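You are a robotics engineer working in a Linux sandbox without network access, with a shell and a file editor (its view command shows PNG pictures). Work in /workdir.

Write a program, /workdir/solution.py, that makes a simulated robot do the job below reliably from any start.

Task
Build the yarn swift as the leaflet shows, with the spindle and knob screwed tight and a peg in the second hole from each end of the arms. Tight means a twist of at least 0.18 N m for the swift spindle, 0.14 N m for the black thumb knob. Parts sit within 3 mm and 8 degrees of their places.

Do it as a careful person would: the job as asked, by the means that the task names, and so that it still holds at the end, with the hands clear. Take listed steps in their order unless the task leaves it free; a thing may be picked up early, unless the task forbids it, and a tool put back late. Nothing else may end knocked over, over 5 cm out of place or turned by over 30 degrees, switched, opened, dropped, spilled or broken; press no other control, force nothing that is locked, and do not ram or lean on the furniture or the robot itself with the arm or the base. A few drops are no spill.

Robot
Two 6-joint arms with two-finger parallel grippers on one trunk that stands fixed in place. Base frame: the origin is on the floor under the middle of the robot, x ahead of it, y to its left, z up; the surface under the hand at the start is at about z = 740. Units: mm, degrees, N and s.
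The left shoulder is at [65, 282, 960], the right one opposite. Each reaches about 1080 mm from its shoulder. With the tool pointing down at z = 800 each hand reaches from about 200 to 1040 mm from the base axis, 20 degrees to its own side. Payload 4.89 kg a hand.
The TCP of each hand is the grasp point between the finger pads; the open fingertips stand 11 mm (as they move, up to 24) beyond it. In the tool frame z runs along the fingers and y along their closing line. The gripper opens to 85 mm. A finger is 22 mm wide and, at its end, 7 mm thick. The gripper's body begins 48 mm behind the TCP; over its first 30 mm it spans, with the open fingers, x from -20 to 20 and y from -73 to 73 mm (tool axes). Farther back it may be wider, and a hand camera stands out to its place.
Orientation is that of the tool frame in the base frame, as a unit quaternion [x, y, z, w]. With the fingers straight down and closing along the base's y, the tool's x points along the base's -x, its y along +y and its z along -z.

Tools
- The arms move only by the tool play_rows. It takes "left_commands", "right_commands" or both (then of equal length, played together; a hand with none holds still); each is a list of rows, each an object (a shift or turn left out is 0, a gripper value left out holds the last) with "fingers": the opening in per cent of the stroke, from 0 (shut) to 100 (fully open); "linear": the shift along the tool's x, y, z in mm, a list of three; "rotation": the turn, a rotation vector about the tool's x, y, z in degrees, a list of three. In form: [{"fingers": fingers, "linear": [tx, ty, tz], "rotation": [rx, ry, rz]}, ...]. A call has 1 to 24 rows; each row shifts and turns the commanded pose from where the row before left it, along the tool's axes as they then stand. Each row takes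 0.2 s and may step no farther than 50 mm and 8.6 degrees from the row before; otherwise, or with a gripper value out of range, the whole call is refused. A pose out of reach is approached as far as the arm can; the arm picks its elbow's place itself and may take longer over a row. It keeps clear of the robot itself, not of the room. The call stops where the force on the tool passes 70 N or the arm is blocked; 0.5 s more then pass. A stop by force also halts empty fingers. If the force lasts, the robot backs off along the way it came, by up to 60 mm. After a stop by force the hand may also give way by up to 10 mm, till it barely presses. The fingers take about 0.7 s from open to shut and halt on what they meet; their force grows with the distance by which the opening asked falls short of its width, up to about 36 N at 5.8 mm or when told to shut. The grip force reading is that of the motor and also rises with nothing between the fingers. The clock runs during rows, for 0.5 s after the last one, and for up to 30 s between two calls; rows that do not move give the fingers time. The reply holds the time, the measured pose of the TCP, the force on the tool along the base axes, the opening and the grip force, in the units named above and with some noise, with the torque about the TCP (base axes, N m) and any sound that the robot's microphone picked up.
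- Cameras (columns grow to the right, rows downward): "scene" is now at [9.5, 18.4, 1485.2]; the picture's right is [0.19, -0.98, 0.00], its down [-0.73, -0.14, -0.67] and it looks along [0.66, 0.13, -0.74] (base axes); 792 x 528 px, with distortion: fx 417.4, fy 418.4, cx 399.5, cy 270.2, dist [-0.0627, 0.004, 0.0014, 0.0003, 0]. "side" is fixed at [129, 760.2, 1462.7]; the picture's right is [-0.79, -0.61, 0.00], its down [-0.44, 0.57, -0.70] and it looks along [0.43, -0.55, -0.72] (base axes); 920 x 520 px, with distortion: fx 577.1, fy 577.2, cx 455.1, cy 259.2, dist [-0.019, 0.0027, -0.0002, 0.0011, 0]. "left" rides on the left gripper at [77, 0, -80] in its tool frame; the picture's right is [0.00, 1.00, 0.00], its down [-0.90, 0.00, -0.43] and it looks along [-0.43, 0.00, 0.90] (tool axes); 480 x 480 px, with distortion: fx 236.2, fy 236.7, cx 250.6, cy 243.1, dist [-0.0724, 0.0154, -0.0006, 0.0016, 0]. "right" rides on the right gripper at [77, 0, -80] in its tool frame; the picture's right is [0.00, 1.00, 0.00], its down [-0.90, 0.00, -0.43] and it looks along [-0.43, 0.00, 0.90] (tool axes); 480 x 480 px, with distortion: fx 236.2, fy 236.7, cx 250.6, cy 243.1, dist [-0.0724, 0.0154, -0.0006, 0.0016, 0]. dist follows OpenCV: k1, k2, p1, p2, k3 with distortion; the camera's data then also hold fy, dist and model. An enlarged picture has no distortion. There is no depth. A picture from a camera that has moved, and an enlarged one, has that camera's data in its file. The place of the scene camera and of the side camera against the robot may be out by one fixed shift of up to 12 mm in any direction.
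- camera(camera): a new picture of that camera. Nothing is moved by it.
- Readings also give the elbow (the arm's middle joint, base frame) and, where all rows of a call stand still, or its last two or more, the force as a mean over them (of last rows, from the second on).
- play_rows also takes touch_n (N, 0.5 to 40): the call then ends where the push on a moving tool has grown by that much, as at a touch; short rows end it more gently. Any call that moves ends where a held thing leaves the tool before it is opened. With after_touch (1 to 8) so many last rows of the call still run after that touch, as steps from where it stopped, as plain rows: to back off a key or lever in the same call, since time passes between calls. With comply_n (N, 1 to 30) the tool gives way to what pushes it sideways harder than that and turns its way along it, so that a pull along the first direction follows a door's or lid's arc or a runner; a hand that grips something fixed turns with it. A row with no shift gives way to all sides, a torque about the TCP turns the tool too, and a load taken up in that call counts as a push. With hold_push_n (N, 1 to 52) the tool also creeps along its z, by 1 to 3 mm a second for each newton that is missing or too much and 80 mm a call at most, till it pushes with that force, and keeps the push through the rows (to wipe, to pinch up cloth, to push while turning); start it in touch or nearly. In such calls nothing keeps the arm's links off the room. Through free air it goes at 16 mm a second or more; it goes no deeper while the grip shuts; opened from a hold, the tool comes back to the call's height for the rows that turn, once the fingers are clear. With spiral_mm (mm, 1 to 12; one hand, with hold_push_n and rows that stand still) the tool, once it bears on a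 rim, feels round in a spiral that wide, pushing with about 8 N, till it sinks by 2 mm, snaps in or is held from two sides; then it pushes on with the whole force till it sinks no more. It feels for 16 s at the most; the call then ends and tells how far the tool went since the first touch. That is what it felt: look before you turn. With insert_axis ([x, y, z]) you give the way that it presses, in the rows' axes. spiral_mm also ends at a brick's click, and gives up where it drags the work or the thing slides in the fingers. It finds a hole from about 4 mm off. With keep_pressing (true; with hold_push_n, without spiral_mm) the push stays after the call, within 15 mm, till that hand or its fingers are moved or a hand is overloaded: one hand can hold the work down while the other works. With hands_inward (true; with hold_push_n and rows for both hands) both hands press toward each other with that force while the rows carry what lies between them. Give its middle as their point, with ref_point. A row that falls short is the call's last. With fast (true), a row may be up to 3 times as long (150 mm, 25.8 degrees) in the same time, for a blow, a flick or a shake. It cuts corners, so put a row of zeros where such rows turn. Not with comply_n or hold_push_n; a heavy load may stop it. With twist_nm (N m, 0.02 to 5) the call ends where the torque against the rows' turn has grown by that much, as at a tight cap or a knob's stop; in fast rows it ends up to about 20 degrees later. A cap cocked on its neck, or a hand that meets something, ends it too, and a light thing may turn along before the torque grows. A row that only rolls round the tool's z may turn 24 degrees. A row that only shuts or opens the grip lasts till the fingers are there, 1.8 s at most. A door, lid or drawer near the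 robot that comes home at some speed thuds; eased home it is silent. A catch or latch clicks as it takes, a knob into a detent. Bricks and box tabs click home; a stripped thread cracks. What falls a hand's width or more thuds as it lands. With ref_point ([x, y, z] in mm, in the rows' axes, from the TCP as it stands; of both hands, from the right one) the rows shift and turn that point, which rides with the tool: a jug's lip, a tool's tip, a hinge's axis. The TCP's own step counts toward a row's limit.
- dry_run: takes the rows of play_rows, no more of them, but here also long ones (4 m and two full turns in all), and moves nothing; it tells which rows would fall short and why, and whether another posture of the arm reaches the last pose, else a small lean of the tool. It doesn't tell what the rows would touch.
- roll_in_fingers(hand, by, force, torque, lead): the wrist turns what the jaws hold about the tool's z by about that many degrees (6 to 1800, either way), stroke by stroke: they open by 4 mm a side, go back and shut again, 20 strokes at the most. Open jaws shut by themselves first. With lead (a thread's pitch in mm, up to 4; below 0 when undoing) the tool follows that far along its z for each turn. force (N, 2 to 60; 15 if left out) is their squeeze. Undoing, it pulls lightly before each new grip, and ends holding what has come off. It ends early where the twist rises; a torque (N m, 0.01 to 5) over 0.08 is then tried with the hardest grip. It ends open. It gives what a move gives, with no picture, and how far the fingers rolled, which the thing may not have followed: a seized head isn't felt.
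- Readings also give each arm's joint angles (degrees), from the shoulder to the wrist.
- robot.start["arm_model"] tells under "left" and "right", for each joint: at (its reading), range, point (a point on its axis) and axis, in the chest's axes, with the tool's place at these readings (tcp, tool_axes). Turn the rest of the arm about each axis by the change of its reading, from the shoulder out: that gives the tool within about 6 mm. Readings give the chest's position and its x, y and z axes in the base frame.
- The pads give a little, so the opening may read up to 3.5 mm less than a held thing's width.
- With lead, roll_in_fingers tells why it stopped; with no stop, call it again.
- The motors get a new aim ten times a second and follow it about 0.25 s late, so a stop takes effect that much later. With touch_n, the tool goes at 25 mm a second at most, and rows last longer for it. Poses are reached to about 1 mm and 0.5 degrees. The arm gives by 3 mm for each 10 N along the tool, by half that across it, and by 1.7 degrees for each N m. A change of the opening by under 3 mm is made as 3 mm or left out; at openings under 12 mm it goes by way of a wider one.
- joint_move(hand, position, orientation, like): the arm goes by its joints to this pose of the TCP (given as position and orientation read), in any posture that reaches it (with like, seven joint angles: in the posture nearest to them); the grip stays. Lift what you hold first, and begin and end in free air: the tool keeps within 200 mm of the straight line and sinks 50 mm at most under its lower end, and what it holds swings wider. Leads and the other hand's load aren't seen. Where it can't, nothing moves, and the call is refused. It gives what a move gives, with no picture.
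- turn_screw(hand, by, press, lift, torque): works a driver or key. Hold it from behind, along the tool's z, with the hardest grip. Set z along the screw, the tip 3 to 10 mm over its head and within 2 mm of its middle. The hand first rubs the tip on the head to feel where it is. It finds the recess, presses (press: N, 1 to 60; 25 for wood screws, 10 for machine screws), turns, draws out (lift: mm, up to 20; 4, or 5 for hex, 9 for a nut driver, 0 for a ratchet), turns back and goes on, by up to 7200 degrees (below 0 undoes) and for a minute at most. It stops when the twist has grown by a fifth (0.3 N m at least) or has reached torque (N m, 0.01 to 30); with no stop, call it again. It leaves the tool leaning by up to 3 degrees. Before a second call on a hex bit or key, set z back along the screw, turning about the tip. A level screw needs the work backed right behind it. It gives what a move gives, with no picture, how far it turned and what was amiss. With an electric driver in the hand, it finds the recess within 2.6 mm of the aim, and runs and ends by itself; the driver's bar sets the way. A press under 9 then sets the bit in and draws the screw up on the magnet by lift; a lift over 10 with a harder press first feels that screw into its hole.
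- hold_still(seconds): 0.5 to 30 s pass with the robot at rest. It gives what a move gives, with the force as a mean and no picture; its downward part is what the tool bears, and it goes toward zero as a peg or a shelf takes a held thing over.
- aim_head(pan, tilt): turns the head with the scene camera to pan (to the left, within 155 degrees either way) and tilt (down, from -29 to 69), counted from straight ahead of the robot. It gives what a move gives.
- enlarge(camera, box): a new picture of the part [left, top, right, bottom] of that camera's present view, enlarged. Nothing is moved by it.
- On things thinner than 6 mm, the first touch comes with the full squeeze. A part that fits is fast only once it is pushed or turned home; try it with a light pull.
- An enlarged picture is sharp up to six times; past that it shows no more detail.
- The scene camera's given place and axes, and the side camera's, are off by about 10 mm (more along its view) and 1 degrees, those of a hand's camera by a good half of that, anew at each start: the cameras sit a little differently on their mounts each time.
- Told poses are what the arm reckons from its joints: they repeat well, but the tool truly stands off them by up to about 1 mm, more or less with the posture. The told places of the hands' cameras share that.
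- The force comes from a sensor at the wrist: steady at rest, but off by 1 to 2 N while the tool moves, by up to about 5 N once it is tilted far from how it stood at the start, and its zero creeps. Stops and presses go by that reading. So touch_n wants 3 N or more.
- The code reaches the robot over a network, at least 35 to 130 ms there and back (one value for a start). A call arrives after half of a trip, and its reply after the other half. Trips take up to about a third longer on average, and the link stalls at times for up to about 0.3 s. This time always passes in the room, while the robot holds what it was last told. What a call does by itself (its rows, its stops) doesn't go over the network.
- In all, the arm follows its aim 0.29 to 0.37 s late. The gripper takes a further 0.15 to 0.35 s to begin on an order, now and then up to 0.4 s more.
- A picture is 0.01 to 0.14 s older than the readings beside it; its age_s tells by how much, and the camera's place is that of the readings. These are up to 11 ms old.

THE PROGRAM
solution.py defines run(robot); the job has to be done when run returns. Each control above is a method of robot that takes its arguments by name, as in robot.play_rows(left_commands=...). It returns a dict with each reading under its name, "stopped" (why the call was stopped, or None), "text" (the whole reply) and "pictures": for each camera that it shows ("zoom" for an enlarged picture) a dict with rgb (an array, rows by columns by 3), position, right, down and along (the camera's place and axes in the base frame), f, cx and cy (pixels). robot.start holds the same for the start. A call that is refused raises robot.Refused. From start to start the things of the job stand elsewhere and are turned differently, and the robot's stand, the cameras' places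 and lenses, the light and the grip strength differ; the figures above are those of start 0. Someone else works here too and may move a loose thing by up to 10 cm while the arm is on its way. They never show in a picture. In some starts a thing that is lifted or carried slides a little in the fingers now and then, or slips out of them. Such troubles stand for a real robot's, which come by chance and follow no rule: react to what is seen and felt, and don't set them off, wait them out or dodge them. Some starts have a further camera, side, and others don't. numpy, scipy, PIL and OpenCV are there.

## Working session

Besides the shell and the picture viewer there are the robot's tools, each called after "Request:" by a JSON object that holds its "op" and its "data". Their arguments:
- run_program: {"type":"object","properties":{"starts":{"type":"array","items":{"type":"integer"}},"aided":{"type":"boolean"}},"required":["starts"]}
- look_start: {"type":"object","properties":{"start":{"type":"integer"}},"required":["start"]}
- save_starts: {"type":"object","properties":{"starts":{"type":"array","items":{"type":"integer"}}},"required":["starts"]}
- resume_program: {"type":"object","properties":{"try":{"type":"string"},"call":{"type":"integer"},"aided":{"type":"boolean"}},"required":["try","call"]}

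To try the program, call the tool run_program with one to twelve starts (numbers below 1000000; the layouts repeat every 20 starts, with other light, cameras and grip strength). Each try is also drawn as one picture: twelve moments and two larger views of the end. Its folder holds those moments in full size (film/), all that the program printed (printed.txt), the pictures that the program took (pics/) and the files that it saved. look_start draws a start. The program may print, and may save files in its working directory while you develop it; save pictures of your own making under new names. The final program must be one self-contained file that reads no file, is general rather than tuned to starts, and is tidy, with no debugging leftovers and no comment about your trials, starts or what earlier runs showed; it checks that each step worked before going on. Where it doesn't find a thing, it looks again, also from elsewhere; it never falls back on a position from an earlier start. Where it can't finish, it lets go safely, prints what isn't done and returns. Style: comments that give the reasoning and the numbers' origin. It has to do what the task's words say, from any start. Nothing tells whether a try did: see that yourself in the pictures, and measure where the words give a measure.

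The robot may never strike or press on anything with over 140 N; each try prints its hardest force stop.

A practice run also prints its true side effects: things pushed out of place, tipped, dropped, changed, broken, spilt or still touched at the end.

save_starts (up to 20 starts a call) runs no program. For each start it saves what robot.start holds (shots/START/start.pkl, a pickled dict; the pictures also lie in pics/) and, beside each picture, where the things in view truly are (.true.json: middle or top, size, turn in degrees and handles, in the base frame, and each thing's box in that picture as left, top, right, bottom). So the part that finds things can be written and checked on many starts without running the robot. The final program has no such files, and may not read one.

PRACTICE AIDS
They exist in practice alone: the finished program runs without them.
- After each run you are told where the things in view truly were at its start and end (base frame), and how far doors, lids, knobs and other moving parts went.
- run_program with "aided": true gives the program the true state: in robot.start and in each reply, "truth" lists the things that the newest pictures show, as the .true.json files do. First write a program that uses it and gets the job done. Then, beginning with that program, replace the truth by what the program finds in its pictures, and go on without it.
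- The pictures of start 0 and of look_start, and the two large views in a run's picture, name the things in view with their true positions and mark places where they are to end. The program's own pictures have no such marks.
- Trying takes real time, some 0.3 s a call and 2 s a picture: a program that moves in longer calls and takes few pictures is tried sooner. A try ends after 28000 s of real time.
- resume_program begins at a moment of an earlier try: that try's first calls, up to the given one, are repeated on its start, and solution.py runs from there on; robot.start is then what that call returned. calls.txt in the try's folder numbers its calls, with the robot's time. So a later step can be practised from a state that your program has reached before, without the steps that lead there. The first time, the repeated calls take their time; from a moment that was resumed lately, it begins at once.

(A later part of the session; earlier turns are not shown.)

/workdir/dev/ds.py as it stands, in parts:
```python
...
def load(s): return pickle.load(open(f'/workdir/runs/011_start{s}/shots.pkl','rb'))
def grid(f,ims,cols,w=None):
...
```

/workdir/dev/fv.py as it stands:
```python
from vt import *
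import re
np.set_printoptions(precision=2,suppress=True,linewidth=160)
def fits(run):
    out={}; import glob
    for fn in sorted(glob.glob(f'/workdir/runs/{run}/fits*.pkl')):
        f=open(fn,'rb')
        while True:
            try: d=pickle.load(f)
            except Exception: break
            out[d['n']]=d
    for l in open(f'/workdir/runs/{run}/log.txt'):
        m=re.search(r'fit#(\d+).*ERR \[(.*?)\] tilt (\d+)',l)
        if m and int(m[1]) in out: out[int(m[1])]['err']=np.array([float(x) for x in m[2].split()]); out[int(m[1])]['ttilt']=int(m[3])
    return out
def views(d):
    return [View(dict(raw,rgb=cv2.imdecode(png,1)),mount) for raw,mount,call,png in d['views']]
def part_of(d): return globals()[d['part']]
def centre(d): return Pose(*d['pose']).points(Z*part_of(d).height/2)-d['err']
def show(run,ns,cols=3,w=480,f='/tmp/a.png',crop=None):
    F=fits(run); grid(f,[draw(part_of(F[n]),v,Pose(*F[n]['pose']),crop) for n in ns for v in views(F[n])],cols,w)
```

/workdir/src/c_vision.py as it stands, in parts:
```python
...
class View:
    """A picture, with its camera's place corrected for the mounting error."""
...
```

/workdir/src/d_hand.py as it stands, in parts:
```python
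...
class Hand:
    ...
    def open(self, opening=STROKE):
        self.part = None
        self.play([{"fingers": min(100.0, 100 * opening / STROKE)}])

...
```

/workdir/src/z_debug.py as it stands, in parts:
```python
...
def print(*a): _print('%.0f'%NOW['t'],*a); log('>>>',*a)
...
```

View /workdir/runs/016_start11/film.png

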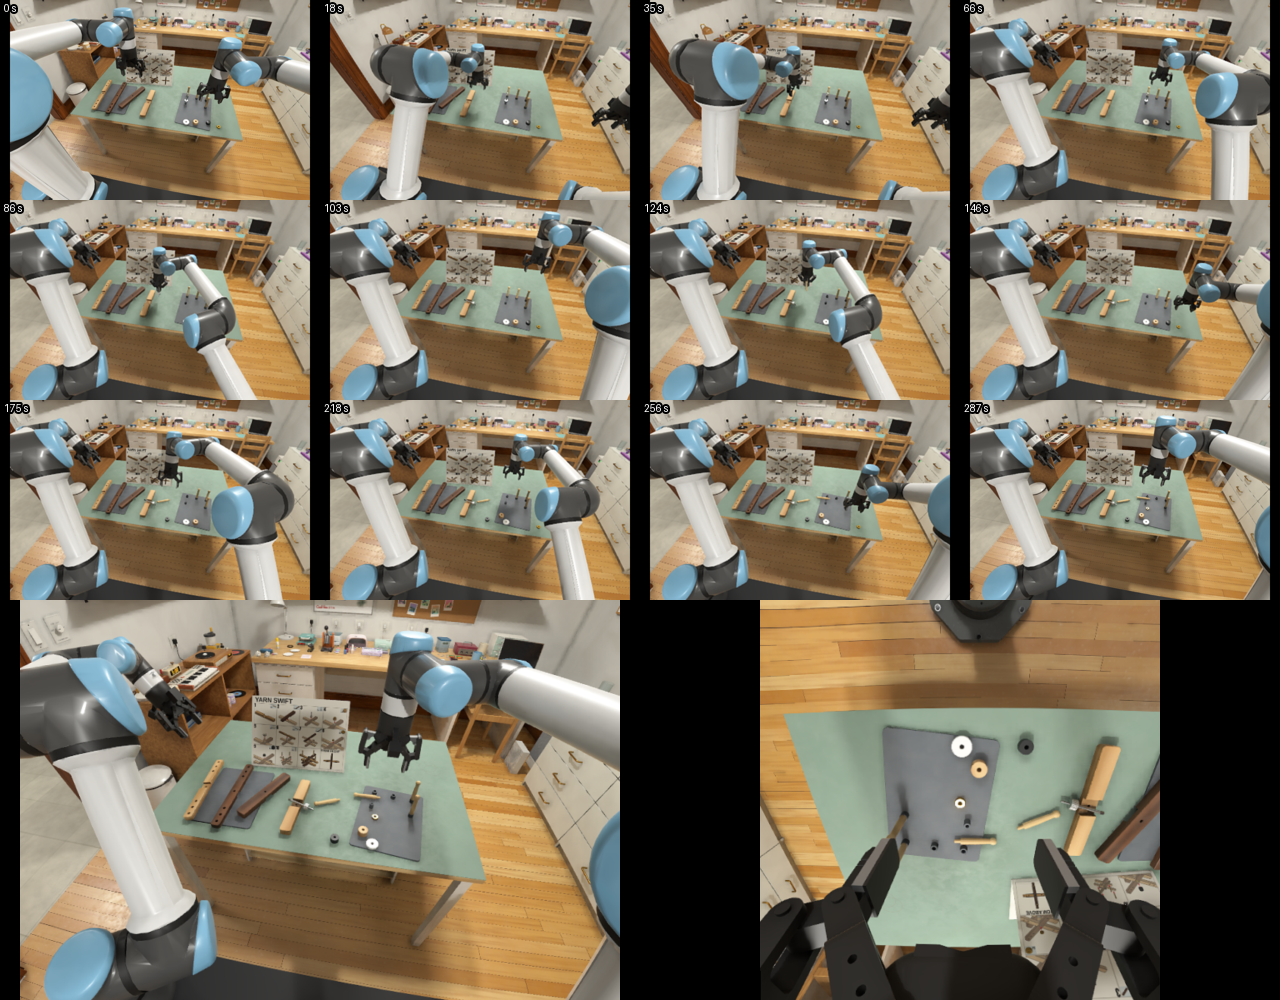

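```bash
cd /workdir; cat > dev/sv.py <<'E'
from fv import *
def shots(run):
    f=open(f'/workdir/runs/{run}/shots.pkl','rb'); out=[]
    while True:
        try: d=pickle.load(f)
        except Exception: return out
        d['view']=View(dict(d['raw'],rgb=cv2.imdecode(d['png'],1)),d['mount']); out.append(d)
def rgb(d): return d['view'].rgb.astype(np.uint8)
RUNS=['016_start%d'%s for s in (1,2,3,7,11)]
E
cd dev; python3 -c "
from sv import *
S=shots('016_start11'); print([(d['tag'],d['part'],d['width']) for d in S])
ims=[rgb(d) for r in RUNS[:2] for d in shots(r) if d['tag']=='watch'][:8]
grid('/tmp/a.png',ims,4,400)
"; ls -la ../runs/016_start*/shots.pkl
```

```text
[('own', 'spindle', 8.1), ('watch', 'spindle', 85.2), ('own', 'spindle', 8.1), ('watch', 'spindle', 85.2), ('survey', 'spindle', 84.9), ('stereo', 'spindle', 84.9), ('stereo', 'spindle', 84.9), ('own', 'peg', 15.5), ('watch', 'peg', 85.2), ('own', 'peg', 15.5), ('watch', 'peg', 85.2), ('survey', 'peg', 85.2), ('stereo', 'peg', 85.2), ('stereo', 'peg', 85.2), ('survey', 'thumb knob', 85.2), ('stereo', 'thumb knob', 85.2), ('stereo', 'thumb knob', 85.2), ('survey', 'spacer', 85.2), ('stereo', 'spacer', 85.2), ('stereo', 'spacer', 85.2), ('own', 'peg', 15.5), ('watch', 'peg', 85.2), ('own', 'peg', 15.5), ('watch', 'peg', 85.2), ('survey', 'peg', 85.2), ('stereo', 'peg', 85.2), ('stereo', 'peg', 85.2), ('survey', 'brass washer', 84.9), ('stereo', 'brass washer', 84.9), ('stereo', 'brass washer', 84.9), ('survey', 'all', 84.9), ('survey', 'all', 84.9)]
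-rw-r--r-- 1 agent agent 8998119 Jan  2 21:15 ../runs/016_start1/shots.pkl
-rw-r--r-- 1 agent agent 9146484 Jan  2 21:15 ../runs/016_start11/shots.pkl
-rw-r--r-- 1 agent agent 9582757 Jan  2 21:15 ../runs/016_start2/shots.pkl
-rw-r--r-- 1 agent agent 7144910 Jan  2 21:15 ../runs/016_start3/shots.pkl
-rw-r--r-- 1 agent agent 8358468 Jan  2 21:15 ../runs/016_start7/shots.pkl
```

View /tmp/a.png

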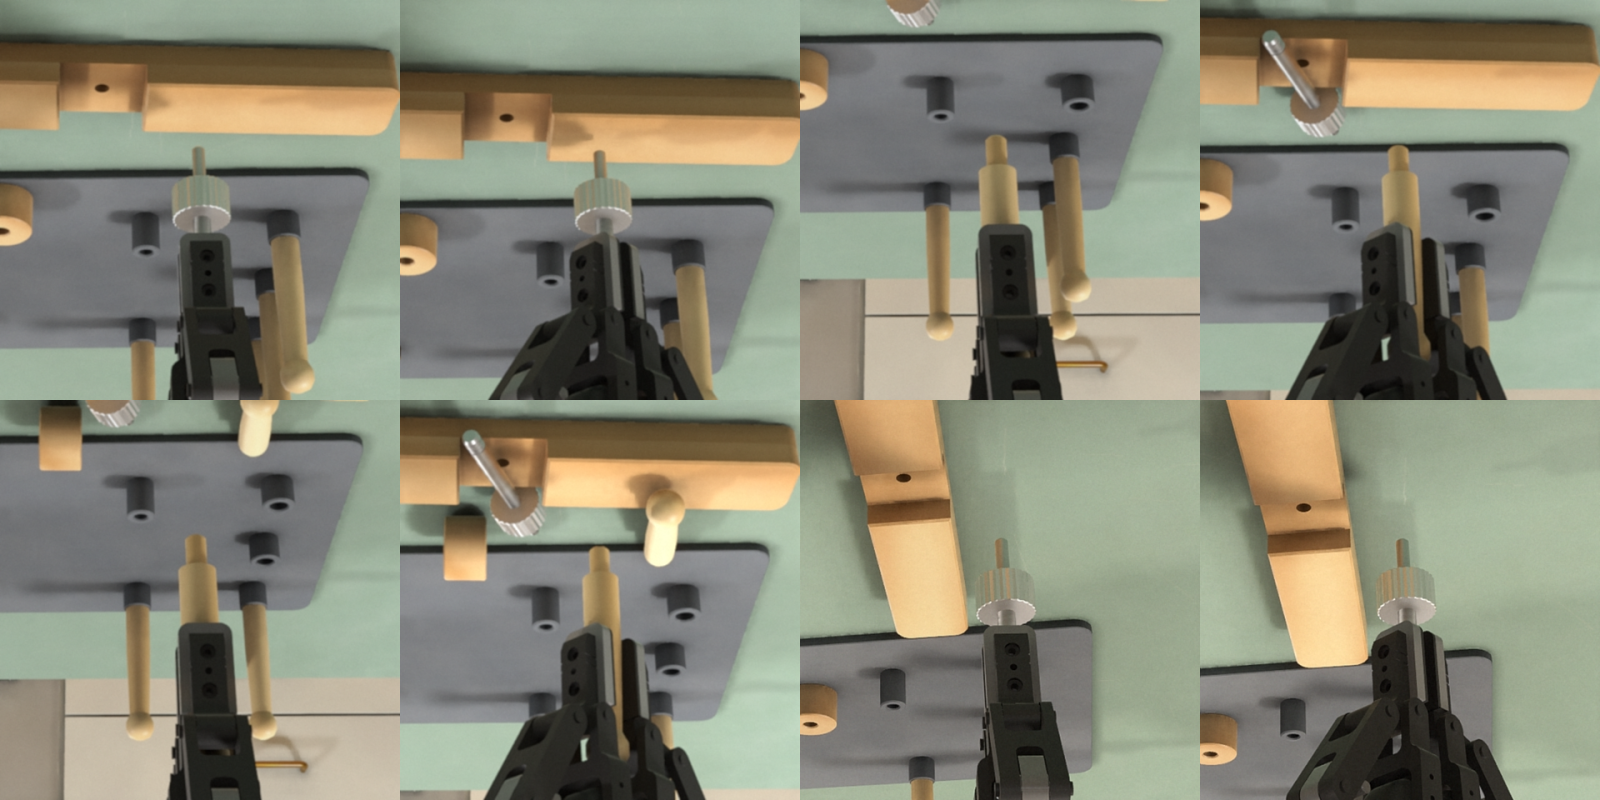

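```bash
cd /workdir && ls && cat build.sh xb.sh && wc -l src/*.py
```

```text
__pycache__
build.sh
dev
last.sh
mont.py
pics
runs
shots
solution.py
src
start0
xb.sh
015: peg 1.8mm off catches on chamfer (2.5 in), tilts arm 3deg with only 1N, then snaps -> other pegs ejected. Plan: precise aim + release at mouth so it drops in.
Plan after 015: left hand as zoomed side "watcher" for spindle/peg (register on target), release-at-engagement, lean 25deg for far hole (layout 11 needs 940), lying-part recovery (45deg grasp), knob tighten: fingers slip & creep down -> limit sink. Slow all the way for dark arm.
cd /workdir/src; cat a_head.py b_parts.py c_vision.py d_hand.py e_bench.py f_job.py > ../solution.py
[ "$1" = clean ] || cat z_debug.py >> ../solution.py
python3 -m py_compile ../solution.py && wc -l ../solution.py
cd /workdir/src; cat a_head.py b_parts.py c_vision.py d_hand.py e_bench.py f_job.py ../dev/xlib.py ../dev/$1.py > ../solution.py; python3 -m py_compile ../solution.py
   88 src/a_head.py
  120 src/b_parts.py
  239 src/c_vision.py
  151 src/d_hand.py
  271 src/e_bench.py
  377 src/f_job.py
   66 src/z_debug.py
 1312 total
```

```bash
cd /workdir && cat src/a_head.py src/b_parts.py
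```

```text
"""Builds the yarn swift in the leaflet's order.

Units are mm, degrees and newtons, in the robot's base frame.  The left hand
handles the four bars and the right hand the small parts.  Every part is found
by its colour, measured by laying its outline over the edges in pictures of the
hand cameras, measured again in the fingers, set down under a touch guard and
then looked for in its seat.
"""
from collections import namedtuple

import cv2
import numpy as np
from scipy.optimize import least_squares
from scipy.spatial.transform import Rotation

TABLE = 740.0  # height of the table, from the robot's description
X, Y, Z = np.eye(3)
RANDOM = np.random.default_rng(0)


class Trouble(Exception):
    """A step went wrong in a way that a new attempt may put right."""


class GiveUp(Exception):
    """The job cannot be finished."""


# ------------------------------------------------------------------ geometry

def turn(vector):
    """Rotation matrix (or a stack of them) for a rotation vector in degrees."""
    return Rotation.from_rotvec(vector, degrees=True).as_matrix()


def turn_of(matrix):
    return Rotation.from_matrix(matrix).as_rotvec(degrees=True)


def unit(vector):
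    return vector / (np.linalg.norm(vector, axis=-1, keepdims=True) + 1e-9)


def heading(vector):
    return float(np.degrees(np.arctan2(vector[1], vector[0])))


def wrap(angle, period=360.0):
    return (angle + period / 2) % period - period / 2


def tilt_of(axis):
    """Angle between an axis and the vertical."""
    return float(np.degrees(np.arccos(np.clip(axis[2], -1, 1))))


def at_height(point, z):
    return np.array([point[0], point[1], z], float)


class Pose(namedtuple("Pose", "p R")):
    """A place and a set of axes; `a @ b` is pose b taken in the frame of a."""

    def __matmul__(self, other):
        return Pose(self.p + self.R @ other.p, self.R @ other.R)

    def inverse(self):
        return Pose(-self.R.T @ self.p, self.R.T)

    def shifted(self, shift):
        return Pose(self.p + shift, self.R)

    def points(self, local):
        return self.p + np.asarray(local, float) @ self.R.T

    @property
    def yaw(self):
        return heading(self.R[:, 0])


def upright(point, yaw=0.0):
    return Pose(np.array(point, float), turn(Z * yaw))


def downward(yaw=0.0, pitch=0.0):
    """Tool axes, fingers down.  At yaw 0 the camera is on the robot's side."""
    return turn(Z * yaw) @ np.diag([-1.0, 1.0, -1.0]) @ turn(Y * pitch)


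# --------------------------------------------------------------------- parts
# A part's origin is the middle of its underside; z is up and a bar lies along
# x.  Sizes were measured on the kit's parts.  An outline is a list of points
# with their tangents, one row of six numbers each.

def arc(centre, radius, count, span=360.0, u=X, v=Y):
    angle = np.radians(((np.arange(count) + 0.5) / count - 0.5) * span)[:, None]
    return np.hstack([centre + radius * (np.cos(angle) * u + np.sin(angle) * v),
                      np.cos(angle) * v - np.sin(angle) * u])


def line(start, end, count):
    start, end = np.array(start, float), np.array(end, float)
    share = ((np.arange(count) + 0.5) / count)[:, None]
    return np.hstack([start + share * (end - start), np.tile(unit(end - start), (count, 1))])


class Bar:
    """A foot or an arm, with a half-lap notch in its top or its underside."""
    round = False

    def __init__(self, name, colour, length, width, height, holes, notch_up):
        self.name, self.colour, self.holes, self.notch_up = name, colour, holes, notch_up
        self.length, self.width, self.height = length, width, height

    def outline(self, eye):
        end, side, top = self.length / 2, self.width / 2, self.height
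        notch = side + 0.5
        edges = []
        for s in (1, -1):
            # The edges have a 1.5 mm chamfer; a side that faces the camera
            # shows its lower edge as well.
            levels = [(side, top - 1.4)] + [(side, 1.0)] * int(s * eye[1] > side + 20)
            for y, z in levels:
                edges += [line([k * (notch + 2), s * y, z], [k * (end - 8), s * y, z], 16) for k in (1, -1)]
            edges.append(line([s * end, 8 - side, top - 1], [s * end, side - 8, top - 1], 6))
            if self.notch_up:
                edges += [line([s * notch, 3 - side, top], [s * notch, side - 3, top], 6),
                          line([3 - notch, s * side, top / 2], [notch - 3, s * side, top / 2], 4)]
        for x, radius in self.holes:
            z = (top / 2 if self.notch_up and x == 0 else top) - (1.0 if radius > 3.55 else 0.0)
            edges.append(arc([x, 0, z], radius, 24 if x == 0 else 12))
        return np.vstack(edges)

    def patches(self):
        """Points that show the part's colour, and points that must not."""
        end, top = self.length / 2, self.height
        along = np.linspace(10 - end, end - 10, 14)
        inside = [[x, s * (self.width / 2 - 6), top] for x in along for s in (1, -1)]
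        outside = [[s * (end + gap), y, top] for s in (1, -1) for gap in (8, 16) for y in (-6, 6)]
        outside += [[x, s * (self.width / 2 + 8), top] for x in along[1::4] for s in (1, -1)]
        return np.array(inside), np.array(outside)

    def body(self):
        """Points that fill the part's top, for clearance checks."""
        return np.array([[x, y, self.height] for x in np.linspace(-0.5, 0.5, 61) * self.length
                         for y in np.linspace(-0.5, 0.5, 5) * self.width])


class Round:
    """A turned part.  Its outline is drawn with x pointing toward the camera.

    rims are whole circles (radius, z), skirts are circles whose near half
    shows, walls are flanks (radius, z, radius, z), ball is (radius, z), and
    face is the (radius, z) of the coloured top that the search looks for.
    """
    round = True

    def __init__(self, name, colour, width, height, rims=(), skirts=(), walls=(), ball=None, face=None):
        self.name, self.colour, self.width, self.height = name, colour, width, height
        self.rims, self.skirts, self.walls, self.ball = rims, skirts, walls, ball
        self.face = face or (width / 2, height)
        self.length = max(width, height)

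    def outline(self, eye):
        edges = [arc(Z * z, r, int(12 + 2 * r)) for r, z in self.rims]
        edges += [arc(Z * z, r, 14, span=150) for r, z in self.skirts]
        for r0, z0, r1, z1 in self.walls:
            edges += [line([0, s * r0, z0], [0, s * r1, z1], int(2 + (z1 - z0) / 4)) for s in (1, -1)]
        if self.ball:
            r, z = self.ball
            sight = unit(np.array([np.hypot(*eye[:2]), 0, eye[2] - z]))
            edges.append(arc(Z * z, r, 36, span=260, u=np.cross(sight, Y)))
        return np.vstack(edges)

    def patches(self):
        if self.ball:
            heights = np.linspace(35, self.ball[1], 8)
            return (np.array([[0, s, z] for z in heights for s in (-3, 3)]),
                    np.array([[0, s, z] for z in heights for s in (-14, 14)]))
        r, z = self.face
        return arc(Z * z, max(r - 4, 8.5), 12)[:, :3], arc(Z * z, r + 5, 12, span=240, u=-X)[:, :3]

    def body(self):
        r, z = self.ball or self.face
        tip = arc(Z * self.height, 4, 6)[:, :3]
        return np.vstack([arc(Z * z, r, 20)[:, :3], tip])


PEG_HOLES = [(s * x, 5.0) for x in (95, 128, 161) for s in (1, -1)]
SECOND_HOLE = 128.0  # from the middle of an arm: the second hole from its end

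NOTCHED_FOOT = Bar("notched foot", "pale", 280, 40, 24, [(0, 3.55)], notch_up=True)
CROSS_FOOT = Bar("cross foot", "dark", 280, 40, 24, [(0, 3.6)], notch_up=False)
PALE_ARM = Bar("pale arm", "pale", 360, 34, 18, [(0, 4.4)] + PEG_HOLES, notch_up=True)
DARK_ARM = Bar("dark arm", "dark", 360, 34, 18, [(0, 4.4)] + PEG_HOLES, notch_up=False)
SPACER = Round("spacer", "pale", 34, 22, [(17, 20.8), (4.4, 20.8)], [(17, 0.3)], [(17, 2, 17, 20)])
RING = Round("nylon ring", "white", 42, 9, [(21, 7.8), (4.4, 7.8)], [(21, 0.3)])
WASHER = Round("brass washer", "brass", 24, 9, [(12, 8.1), (11.2, 9), (4.4, 8.1), (5.2, 9)], [(11.9, 0.5)])
KNOB = Round("thumb knob", "black", 30, 20, [(14, 19.4)], [(14.9, 1)], [(15, 2, 15, 17)])
SPINDLE = Round("spindle", "white", 26, 108, [(12.6, 37.5), (3, 108.3)], [(12.8, 22.5)],
                [(4, 45, 4, 106), (13, 23, 13, 37)], face=(13, 38))
PEG = Round("peg", "pale", 18, 106, walls=[(8, 26, 8, 42), (8, 42, 6.8, 80)], ball=(9, 97))
# In the fingers a peg's middle is hidden, but its shoulder and tenon show.
HELD_PEG = Round("peg", "pale", 18, 106, skirts=[(8, 17.3), (4.5, 2.4)],
                 walls=[(8, 19, 8, 42), (4.5, 3, 4.5, 9)], ball=(9, 97))
# The tapped hole in the notch alone: the mark that the cameras are calibrated on.
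FOOT_HOLE = Round("foot hole", None, 7, 12, [(3.55, 12)])
```

```bash
cd /workdir && cat src/c_vision.py
```

```text
# -------------------------------------------------------------------- vision

# Ranges of log brightness, log red/blue and log green excess, each counted
# from the green table in the same picture, which cancels exposure and cast.
COLOURS = {
    "table": ((-1.0, -0.16, -0.045), (0.5, 0.16, 0.06)),
    "pale": ((-0.6, 0.26, -0.10), (0.6, 0.80, 0.02)),
    "dark": ((-1.4, 0.14, -0.22), (-0.1, 0.85, -0.11)),
    "white": ((0.02, -0.12, -0.16), (0.9, 0.16, -0.06)),
    "brass": ((-1.0, 0.55, 0.02), (0.7, 2.00, 0.60)),
    "black": ((-1.7, -0.12, -0.17), (-0.55, 0.12, -0.06)),
}
FINGER_ROW = 290  # below this row of a whole picture the hand's own fingers show


class View:
    """A picture, with its camera's place corrected for the mounting error."""

    def __init__(self, picture, mount):
        self.rgb = np.asarray(picture["rgb"], np.float32)
        self.told = Pose(np.array(picture["position"], float),
                         np.column_stack([picture[k] for k in ("right", "down", "along")]))
        self.focal = np.array([picture["f"], picture.get("fy", picture["f"])], np.float32)
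        self.centre = np.array([picture["cx"], picture["cy"]], np.float32)
        self.dist = [float(k) for k in picture.get("dist", [0.0] * 5)]
        self.fields, self.masks = {}, {}
        self.correct(mount)

    def correct(self, mount):
        self.camera = self.told @ Pose(mount[:3], turn(mount[3:]))

    def pixels(self, q):
        """Pixels of points given in the camera's own axes (OpenCV lens model)."""
        k1, k2, p1, p2 = self.dist[:4]
        depth = np.maximum(q[..., 2], 1.0)
        a, b = q[..., 0] / depth, q[..., 1] / depth
        r = np.minimum(a * a + b * b, 4.0)
        k = 1 + r * (k1 + k2 * r)
        return (self.centre[0] + self.focal[0] * (a * k + 2 * p1 * a * b + p2 * (r + 2 * a * a)),
                self.centre[1] + self.focal[1] * (b * k + 2 * p2 * a * b + p1 * (r + 2 * b * b)))

    def project(self, points):
        return self.pixels((points - self.camera.p) @ self.camera.R)

    def place(self, local, places, axes):
        """Pixels of a part's points for a whole stack of trial poses."""
        axes = (self.camera.R.T @ axes).astype(np.float32)
        places = ((places - self.camera.p) @ self.camera.R).astype(np.float32)
        return self.pixels(places[:, None] + local.astype(np.float32) @ axes.transpose(0, 2, 1))

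    def edges(self, blur):
        """Edge direction as (cos, sin) of twice the gradient's angle.

        Dividing by the strongest gradient nearby makes faint and bold edges
        count alike and peak on the edge itself; the floor, a multiple of the
        median, keeps the grain of the picture from counting as an edge.
        """
        blur = max(0.7, round(blur * 4) / 4)
        if blur not in self.fields:
            image = cv2.GaussianBlur(np.sqrt(self.rgb), (0, 0), blur)
            # Dark wood differs from the grey board in hue more than in brightness.
            image -= 0.75 * image.mean(2, keepdims=True)
            gx, gy = (cv2.Sobel(image, cv2.CV_32F, *order) for order in ((1, 0), (0, 1)))
            xx, xy, yy = ((a * b).sum(2) for a, b in ((gx, gx), (gx, gy), (gy, gy)))
            reach = 2 * int(1.5 * blur + 0.5) + 1
            scale = cv2.dilate(xx + yy, np.ones((reach, reach))) + 4 * np.median(xx + yy) + 1e-3
            self.fields[blur] = np.dstack([xx - yy, 2 * xy]) / scale[..., None]
        return self.fields[blur]

    def mask(self, colour):
        """1 where a whole picture shows that colour within the table's outline."""
        if not self.masks:
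            red, green, blue = cv2.split(np.log(cv2.GaussianBlur(self.rgb, (0, 0), 0.9) + 8))
            tone = np.dstack([green, red - blue, green - (red + blue) / 2])
            greenish = (tone[..., 2] > 0.07) & (red < green + 0.03) & (green > 4.2)
            if greenish.any():
                tone -= np.median(tone[greenish], axis=0)
            found = {name: cv2.inRange(tone, *limits) // 255 for name, limits in COLOURS.items()}
            table = cv2.morphologyEx(found["table"], cv2.MORPH_OPEN, np.ones((9, 9)))
            within = np.zeros_like(table)
            if table.any():
                cv2.fillConvexPoly(within, cv2.convexHull(cv2.findNonZero(table)), 1)
            within[FINGER_ROW:] = 0
            self.masks = {name: (m * within).astype(np.float32) for name, m in found.items()}
        return self.masks[colour]


def look_up(image, pixels):
    """Bilinear values of an image at 2-D arrays of pixels; 0 outside it."""
    u, v = (np.asarray(c, np.float32) for c in pixels)
    step = 30000  # remap takes no more rows than 32767
    return np.concatenate([cv2.remap(image, u[i:i + step], v[i:i + step], cv2.INTER_LINEAR)
                           for i in range(0, len(u), step)])


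def facing(view, places, axes):
    """The same poses, each spun about its z so that x points at the camera."""
    up = axes[:, :, 2]
    side = unit(np.cross(up, view.camera.p - places + 1e-3 * X))
    return np.stack([np.cross(side, up), side, up], axis=2)


def edge_match(part, view, pose, places, axes, blurs):
    """For each trial pose and outline point, how well a picture edge runs there.

    blurs are in mm on the part.  Also tells which points lie in the picture.
    """
    outline = part.outline(pose.inverse().points(view.camera.p))
    if part.round:
        axes = facing(view, places, axes)
    u, v = view.place(outline[:, :3], places, axes)
    du, dv = view.place(outline[:, :3] + outline[:, 3:], places, axes)
    du, dv = du - u, dv - v
    per_mm = view.focal[0] / np.linalg.norm(pose.points(Z * part.height / 2) - view.camera.p)
    field = sum(look_up(view.edges(b * per_mm), (u, v)) for b in blurs) / len(blurs)
    match = (field[..., 0] * (dv * dv - du * du) - field[..., 1] * 2 * du * dv) / (du * du + dv * dv + 1e-6)
    rows, columns = view.rgb.shape[:2]
    return np.maximum(match, 0), (u > 0) & (u < columns - 1) & (v > 0) & (v < rows - 1)


def colour_match(part, view, places, axes):
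    """Share of the part that has its colour, less that of its surroundings."""
    if part.round:
        axes = facing(view, places, axes)
    inside, outside = (look_up(view.mask(part.colour), view.place(local, places, axes)).mean(1)
                       for local in part.patches())
    return inside - 0.7 * outside if part.colour != "black" else 0.5 + 0.5 * inside - 0.15 * outside


def evolve(score, trials, keep, rounds):
    """Differential evolution from the best of many trials; best first."""
    values = score(trials)
    order = np.argsort(-values)[:keep]
    trials, values = trials[order], values[order]
    for _ in range(rounds):
        leaders = trials[RANDOM.integers(keep // 6, size=keep)]
        a, b = trials[RANDOM.integers(keep, size=(2, keep))]
        bred = trials + 0.6 * (leaders - trials) + RANDOM.uniform(0.3, 0.9, (keep, 1)) * (a - b)
        new = score(bred)
        trials, values = np.where((new > values)[:, None], bred, trials), np.maximum(new, values)
        order = np.argsort(-values)
        trials, values = trials[order], values[order]
    return trials


def fit(part, views, guess, spread, frame=None, effort=2500):
    """The pose near `guess` whose outline best lies on the pictures' edges.

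    spread gives the range of three shifts and three turns along the axes of
    `frame` (the top of the part, if left out); zero holds one fixed.  Returns
    the pose and its quality: the mean match, from 0 to 1, in the worst view.
    """
    frame = frame or Pose(guess.points(Z * part.height), guess.R)
    spread = np.array(spread, float)

    def poses(trials):
        moves = trials * spread
        turns = turn(moves[:, 3:] @ frame.R.T)
        return frame.p + moves[:, :3] @ frame.R.T + turns @ (guess.p - frame.p), turns @ guess.R

    def scorer(blurs):
        def score(trials):
            places, axes = poses(trials)
            match = sum(edge_match(part, v, guess, places, axes, blurs)[0].mean(1) for v in views)
            # A weak pull toward the guess settles what the views leave open.
            beyond = np.maximum(np.abs(trials) - 1, 0).sum(1)
            return match / len(views) - 0.02 * (trials ** 2).sum(1) - beyond
        return score

    free = spread > 0
    # Wide edges first, to find the right basin; then sharp ones, for precision.
    trials = evolve(scorer((1.5, 0.6)), RANDOM.uniform(-1, 1, (effort, 6)) * free, 96, 20)
    trials = trials[:30].repeat(10, 0) + RANDOM.normal(0, 0.05, (300, 6)) * free
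    places, axes = poses(evolve(scorer((0.6, 0.3)), trials, 60, 25)[:1])
    pose = Pose(places[0], axes[0])
    matches = [edge_match(part, v, pose, places, axes, (0.6,)) for v in views]
    return pose, min(float(m[seen].sum() / max(seen.sum(), 0.4 * seen.size)) for m, seen in matches)


def candidates(part, view, base, count):
    """Likely poses of a part standing at height `base`, from a grid search."""
    step = 2.0 if part.round else 4.0
    x, y = np.meshgrid(np.arange(-480, 480, step), np.arange(-480, 480, step))
    places = np.column_stack([x.ravel(), y.ravel(), np.zeros(x.size)]) + at_height(view.camera.p, base)
    # Only places with the colour near the middle of the part are worth a test.
    middle = part.patches()[0].mean(0)
    near = cv2.dilate(view.mask(part.colour), np.ones((7, 7)))
    places = places[look_up(near, view.project((places + middle)[:, None]))[:, 0] > 0.5]
    if not len(places):
        return []
    yaws = np.array([0.0]) if part.round else np.arange(-90, 90, 3.0)
    stacks = [np.tile(turn(Z * yaw), (len(places), 1, 1)) for yaw in yaws]
    scores = np.array([colour_match(part, view, places, axes) for axes in stacks])
    best, yaw = scores.max(0), yaws[scores.argmax(0)]
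    if part.round:  # shadows blur a small part's colour, but not its rim
        typical = upright(at_height(view.camera.p, base) + X * 100)
        best *= 2 * edge_match(part, view, typical, places, stacks[0], (1.5,))[0].mean(1)
    found = []
    while len(found) < count and best.max() > 0.25:
        k = best.argmax()
        found.append(upright(places[k], yaw[k]))
        best[np.linalg.norm(places - places[k], axis=1) < 30] = 0
    return found


def spot(part, view, base, count=4):
    """Candidates for a part in one whole picture as (merit, pose), best first."""
    spread = (8, 6, 6, 0, 3, 3) if not part.round else (4, 4, 0, 0, 0, 0) if part.height > 50 else (4, 4, 4, 15, 15, 0)
    found = []
    for guess in candidates(part, view, base, count):
        pose, quality = fit(part, [view], guess, spread, effort=600)
        found.append((quality * float(colour_match(part, view, pose.p[None], pose.R[None])[0]), pose))
    return sorted(found, key=lambda pair: -pair[0])


def solve_mount(views, marks):
    """The camera's mounting error from sightings of one fixed point.

    marks are that point's pixels in the views.  The priors are the errors
    that the robot's description gives: about 6 mm and 0.6 degrees.  Returns
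    the mount, the point and each view's leftover error in mm.
    """
    def misses(values):
        result = []
        for view, mark in zip(views, marks):
            view.correct(values[:6])
            scale = np.linalg.norm(values[6:] - view.camera.p) / view.focal[0]
            result.append((np.array(view.project(values[6:])) - mark) * scale)
        return np.array(result)

    def residuals(values):
        return np.r_[misses(values).ravel() / 0.2, values[:3] / 6, values[3:6] / 0.6,
                     (values[8] - TABLE - FOOT_HOLE.height) / 1.0]

    start = np.r_[np.zeros(6), at_height(views[0].told.p, TABLE)]
    values = least_squares(residuals, least_squares(residuals, start).x, loss="soft_l1").x
    return values[:6], values[6:], np.linalg.norm(misses(values), axis=1)
```

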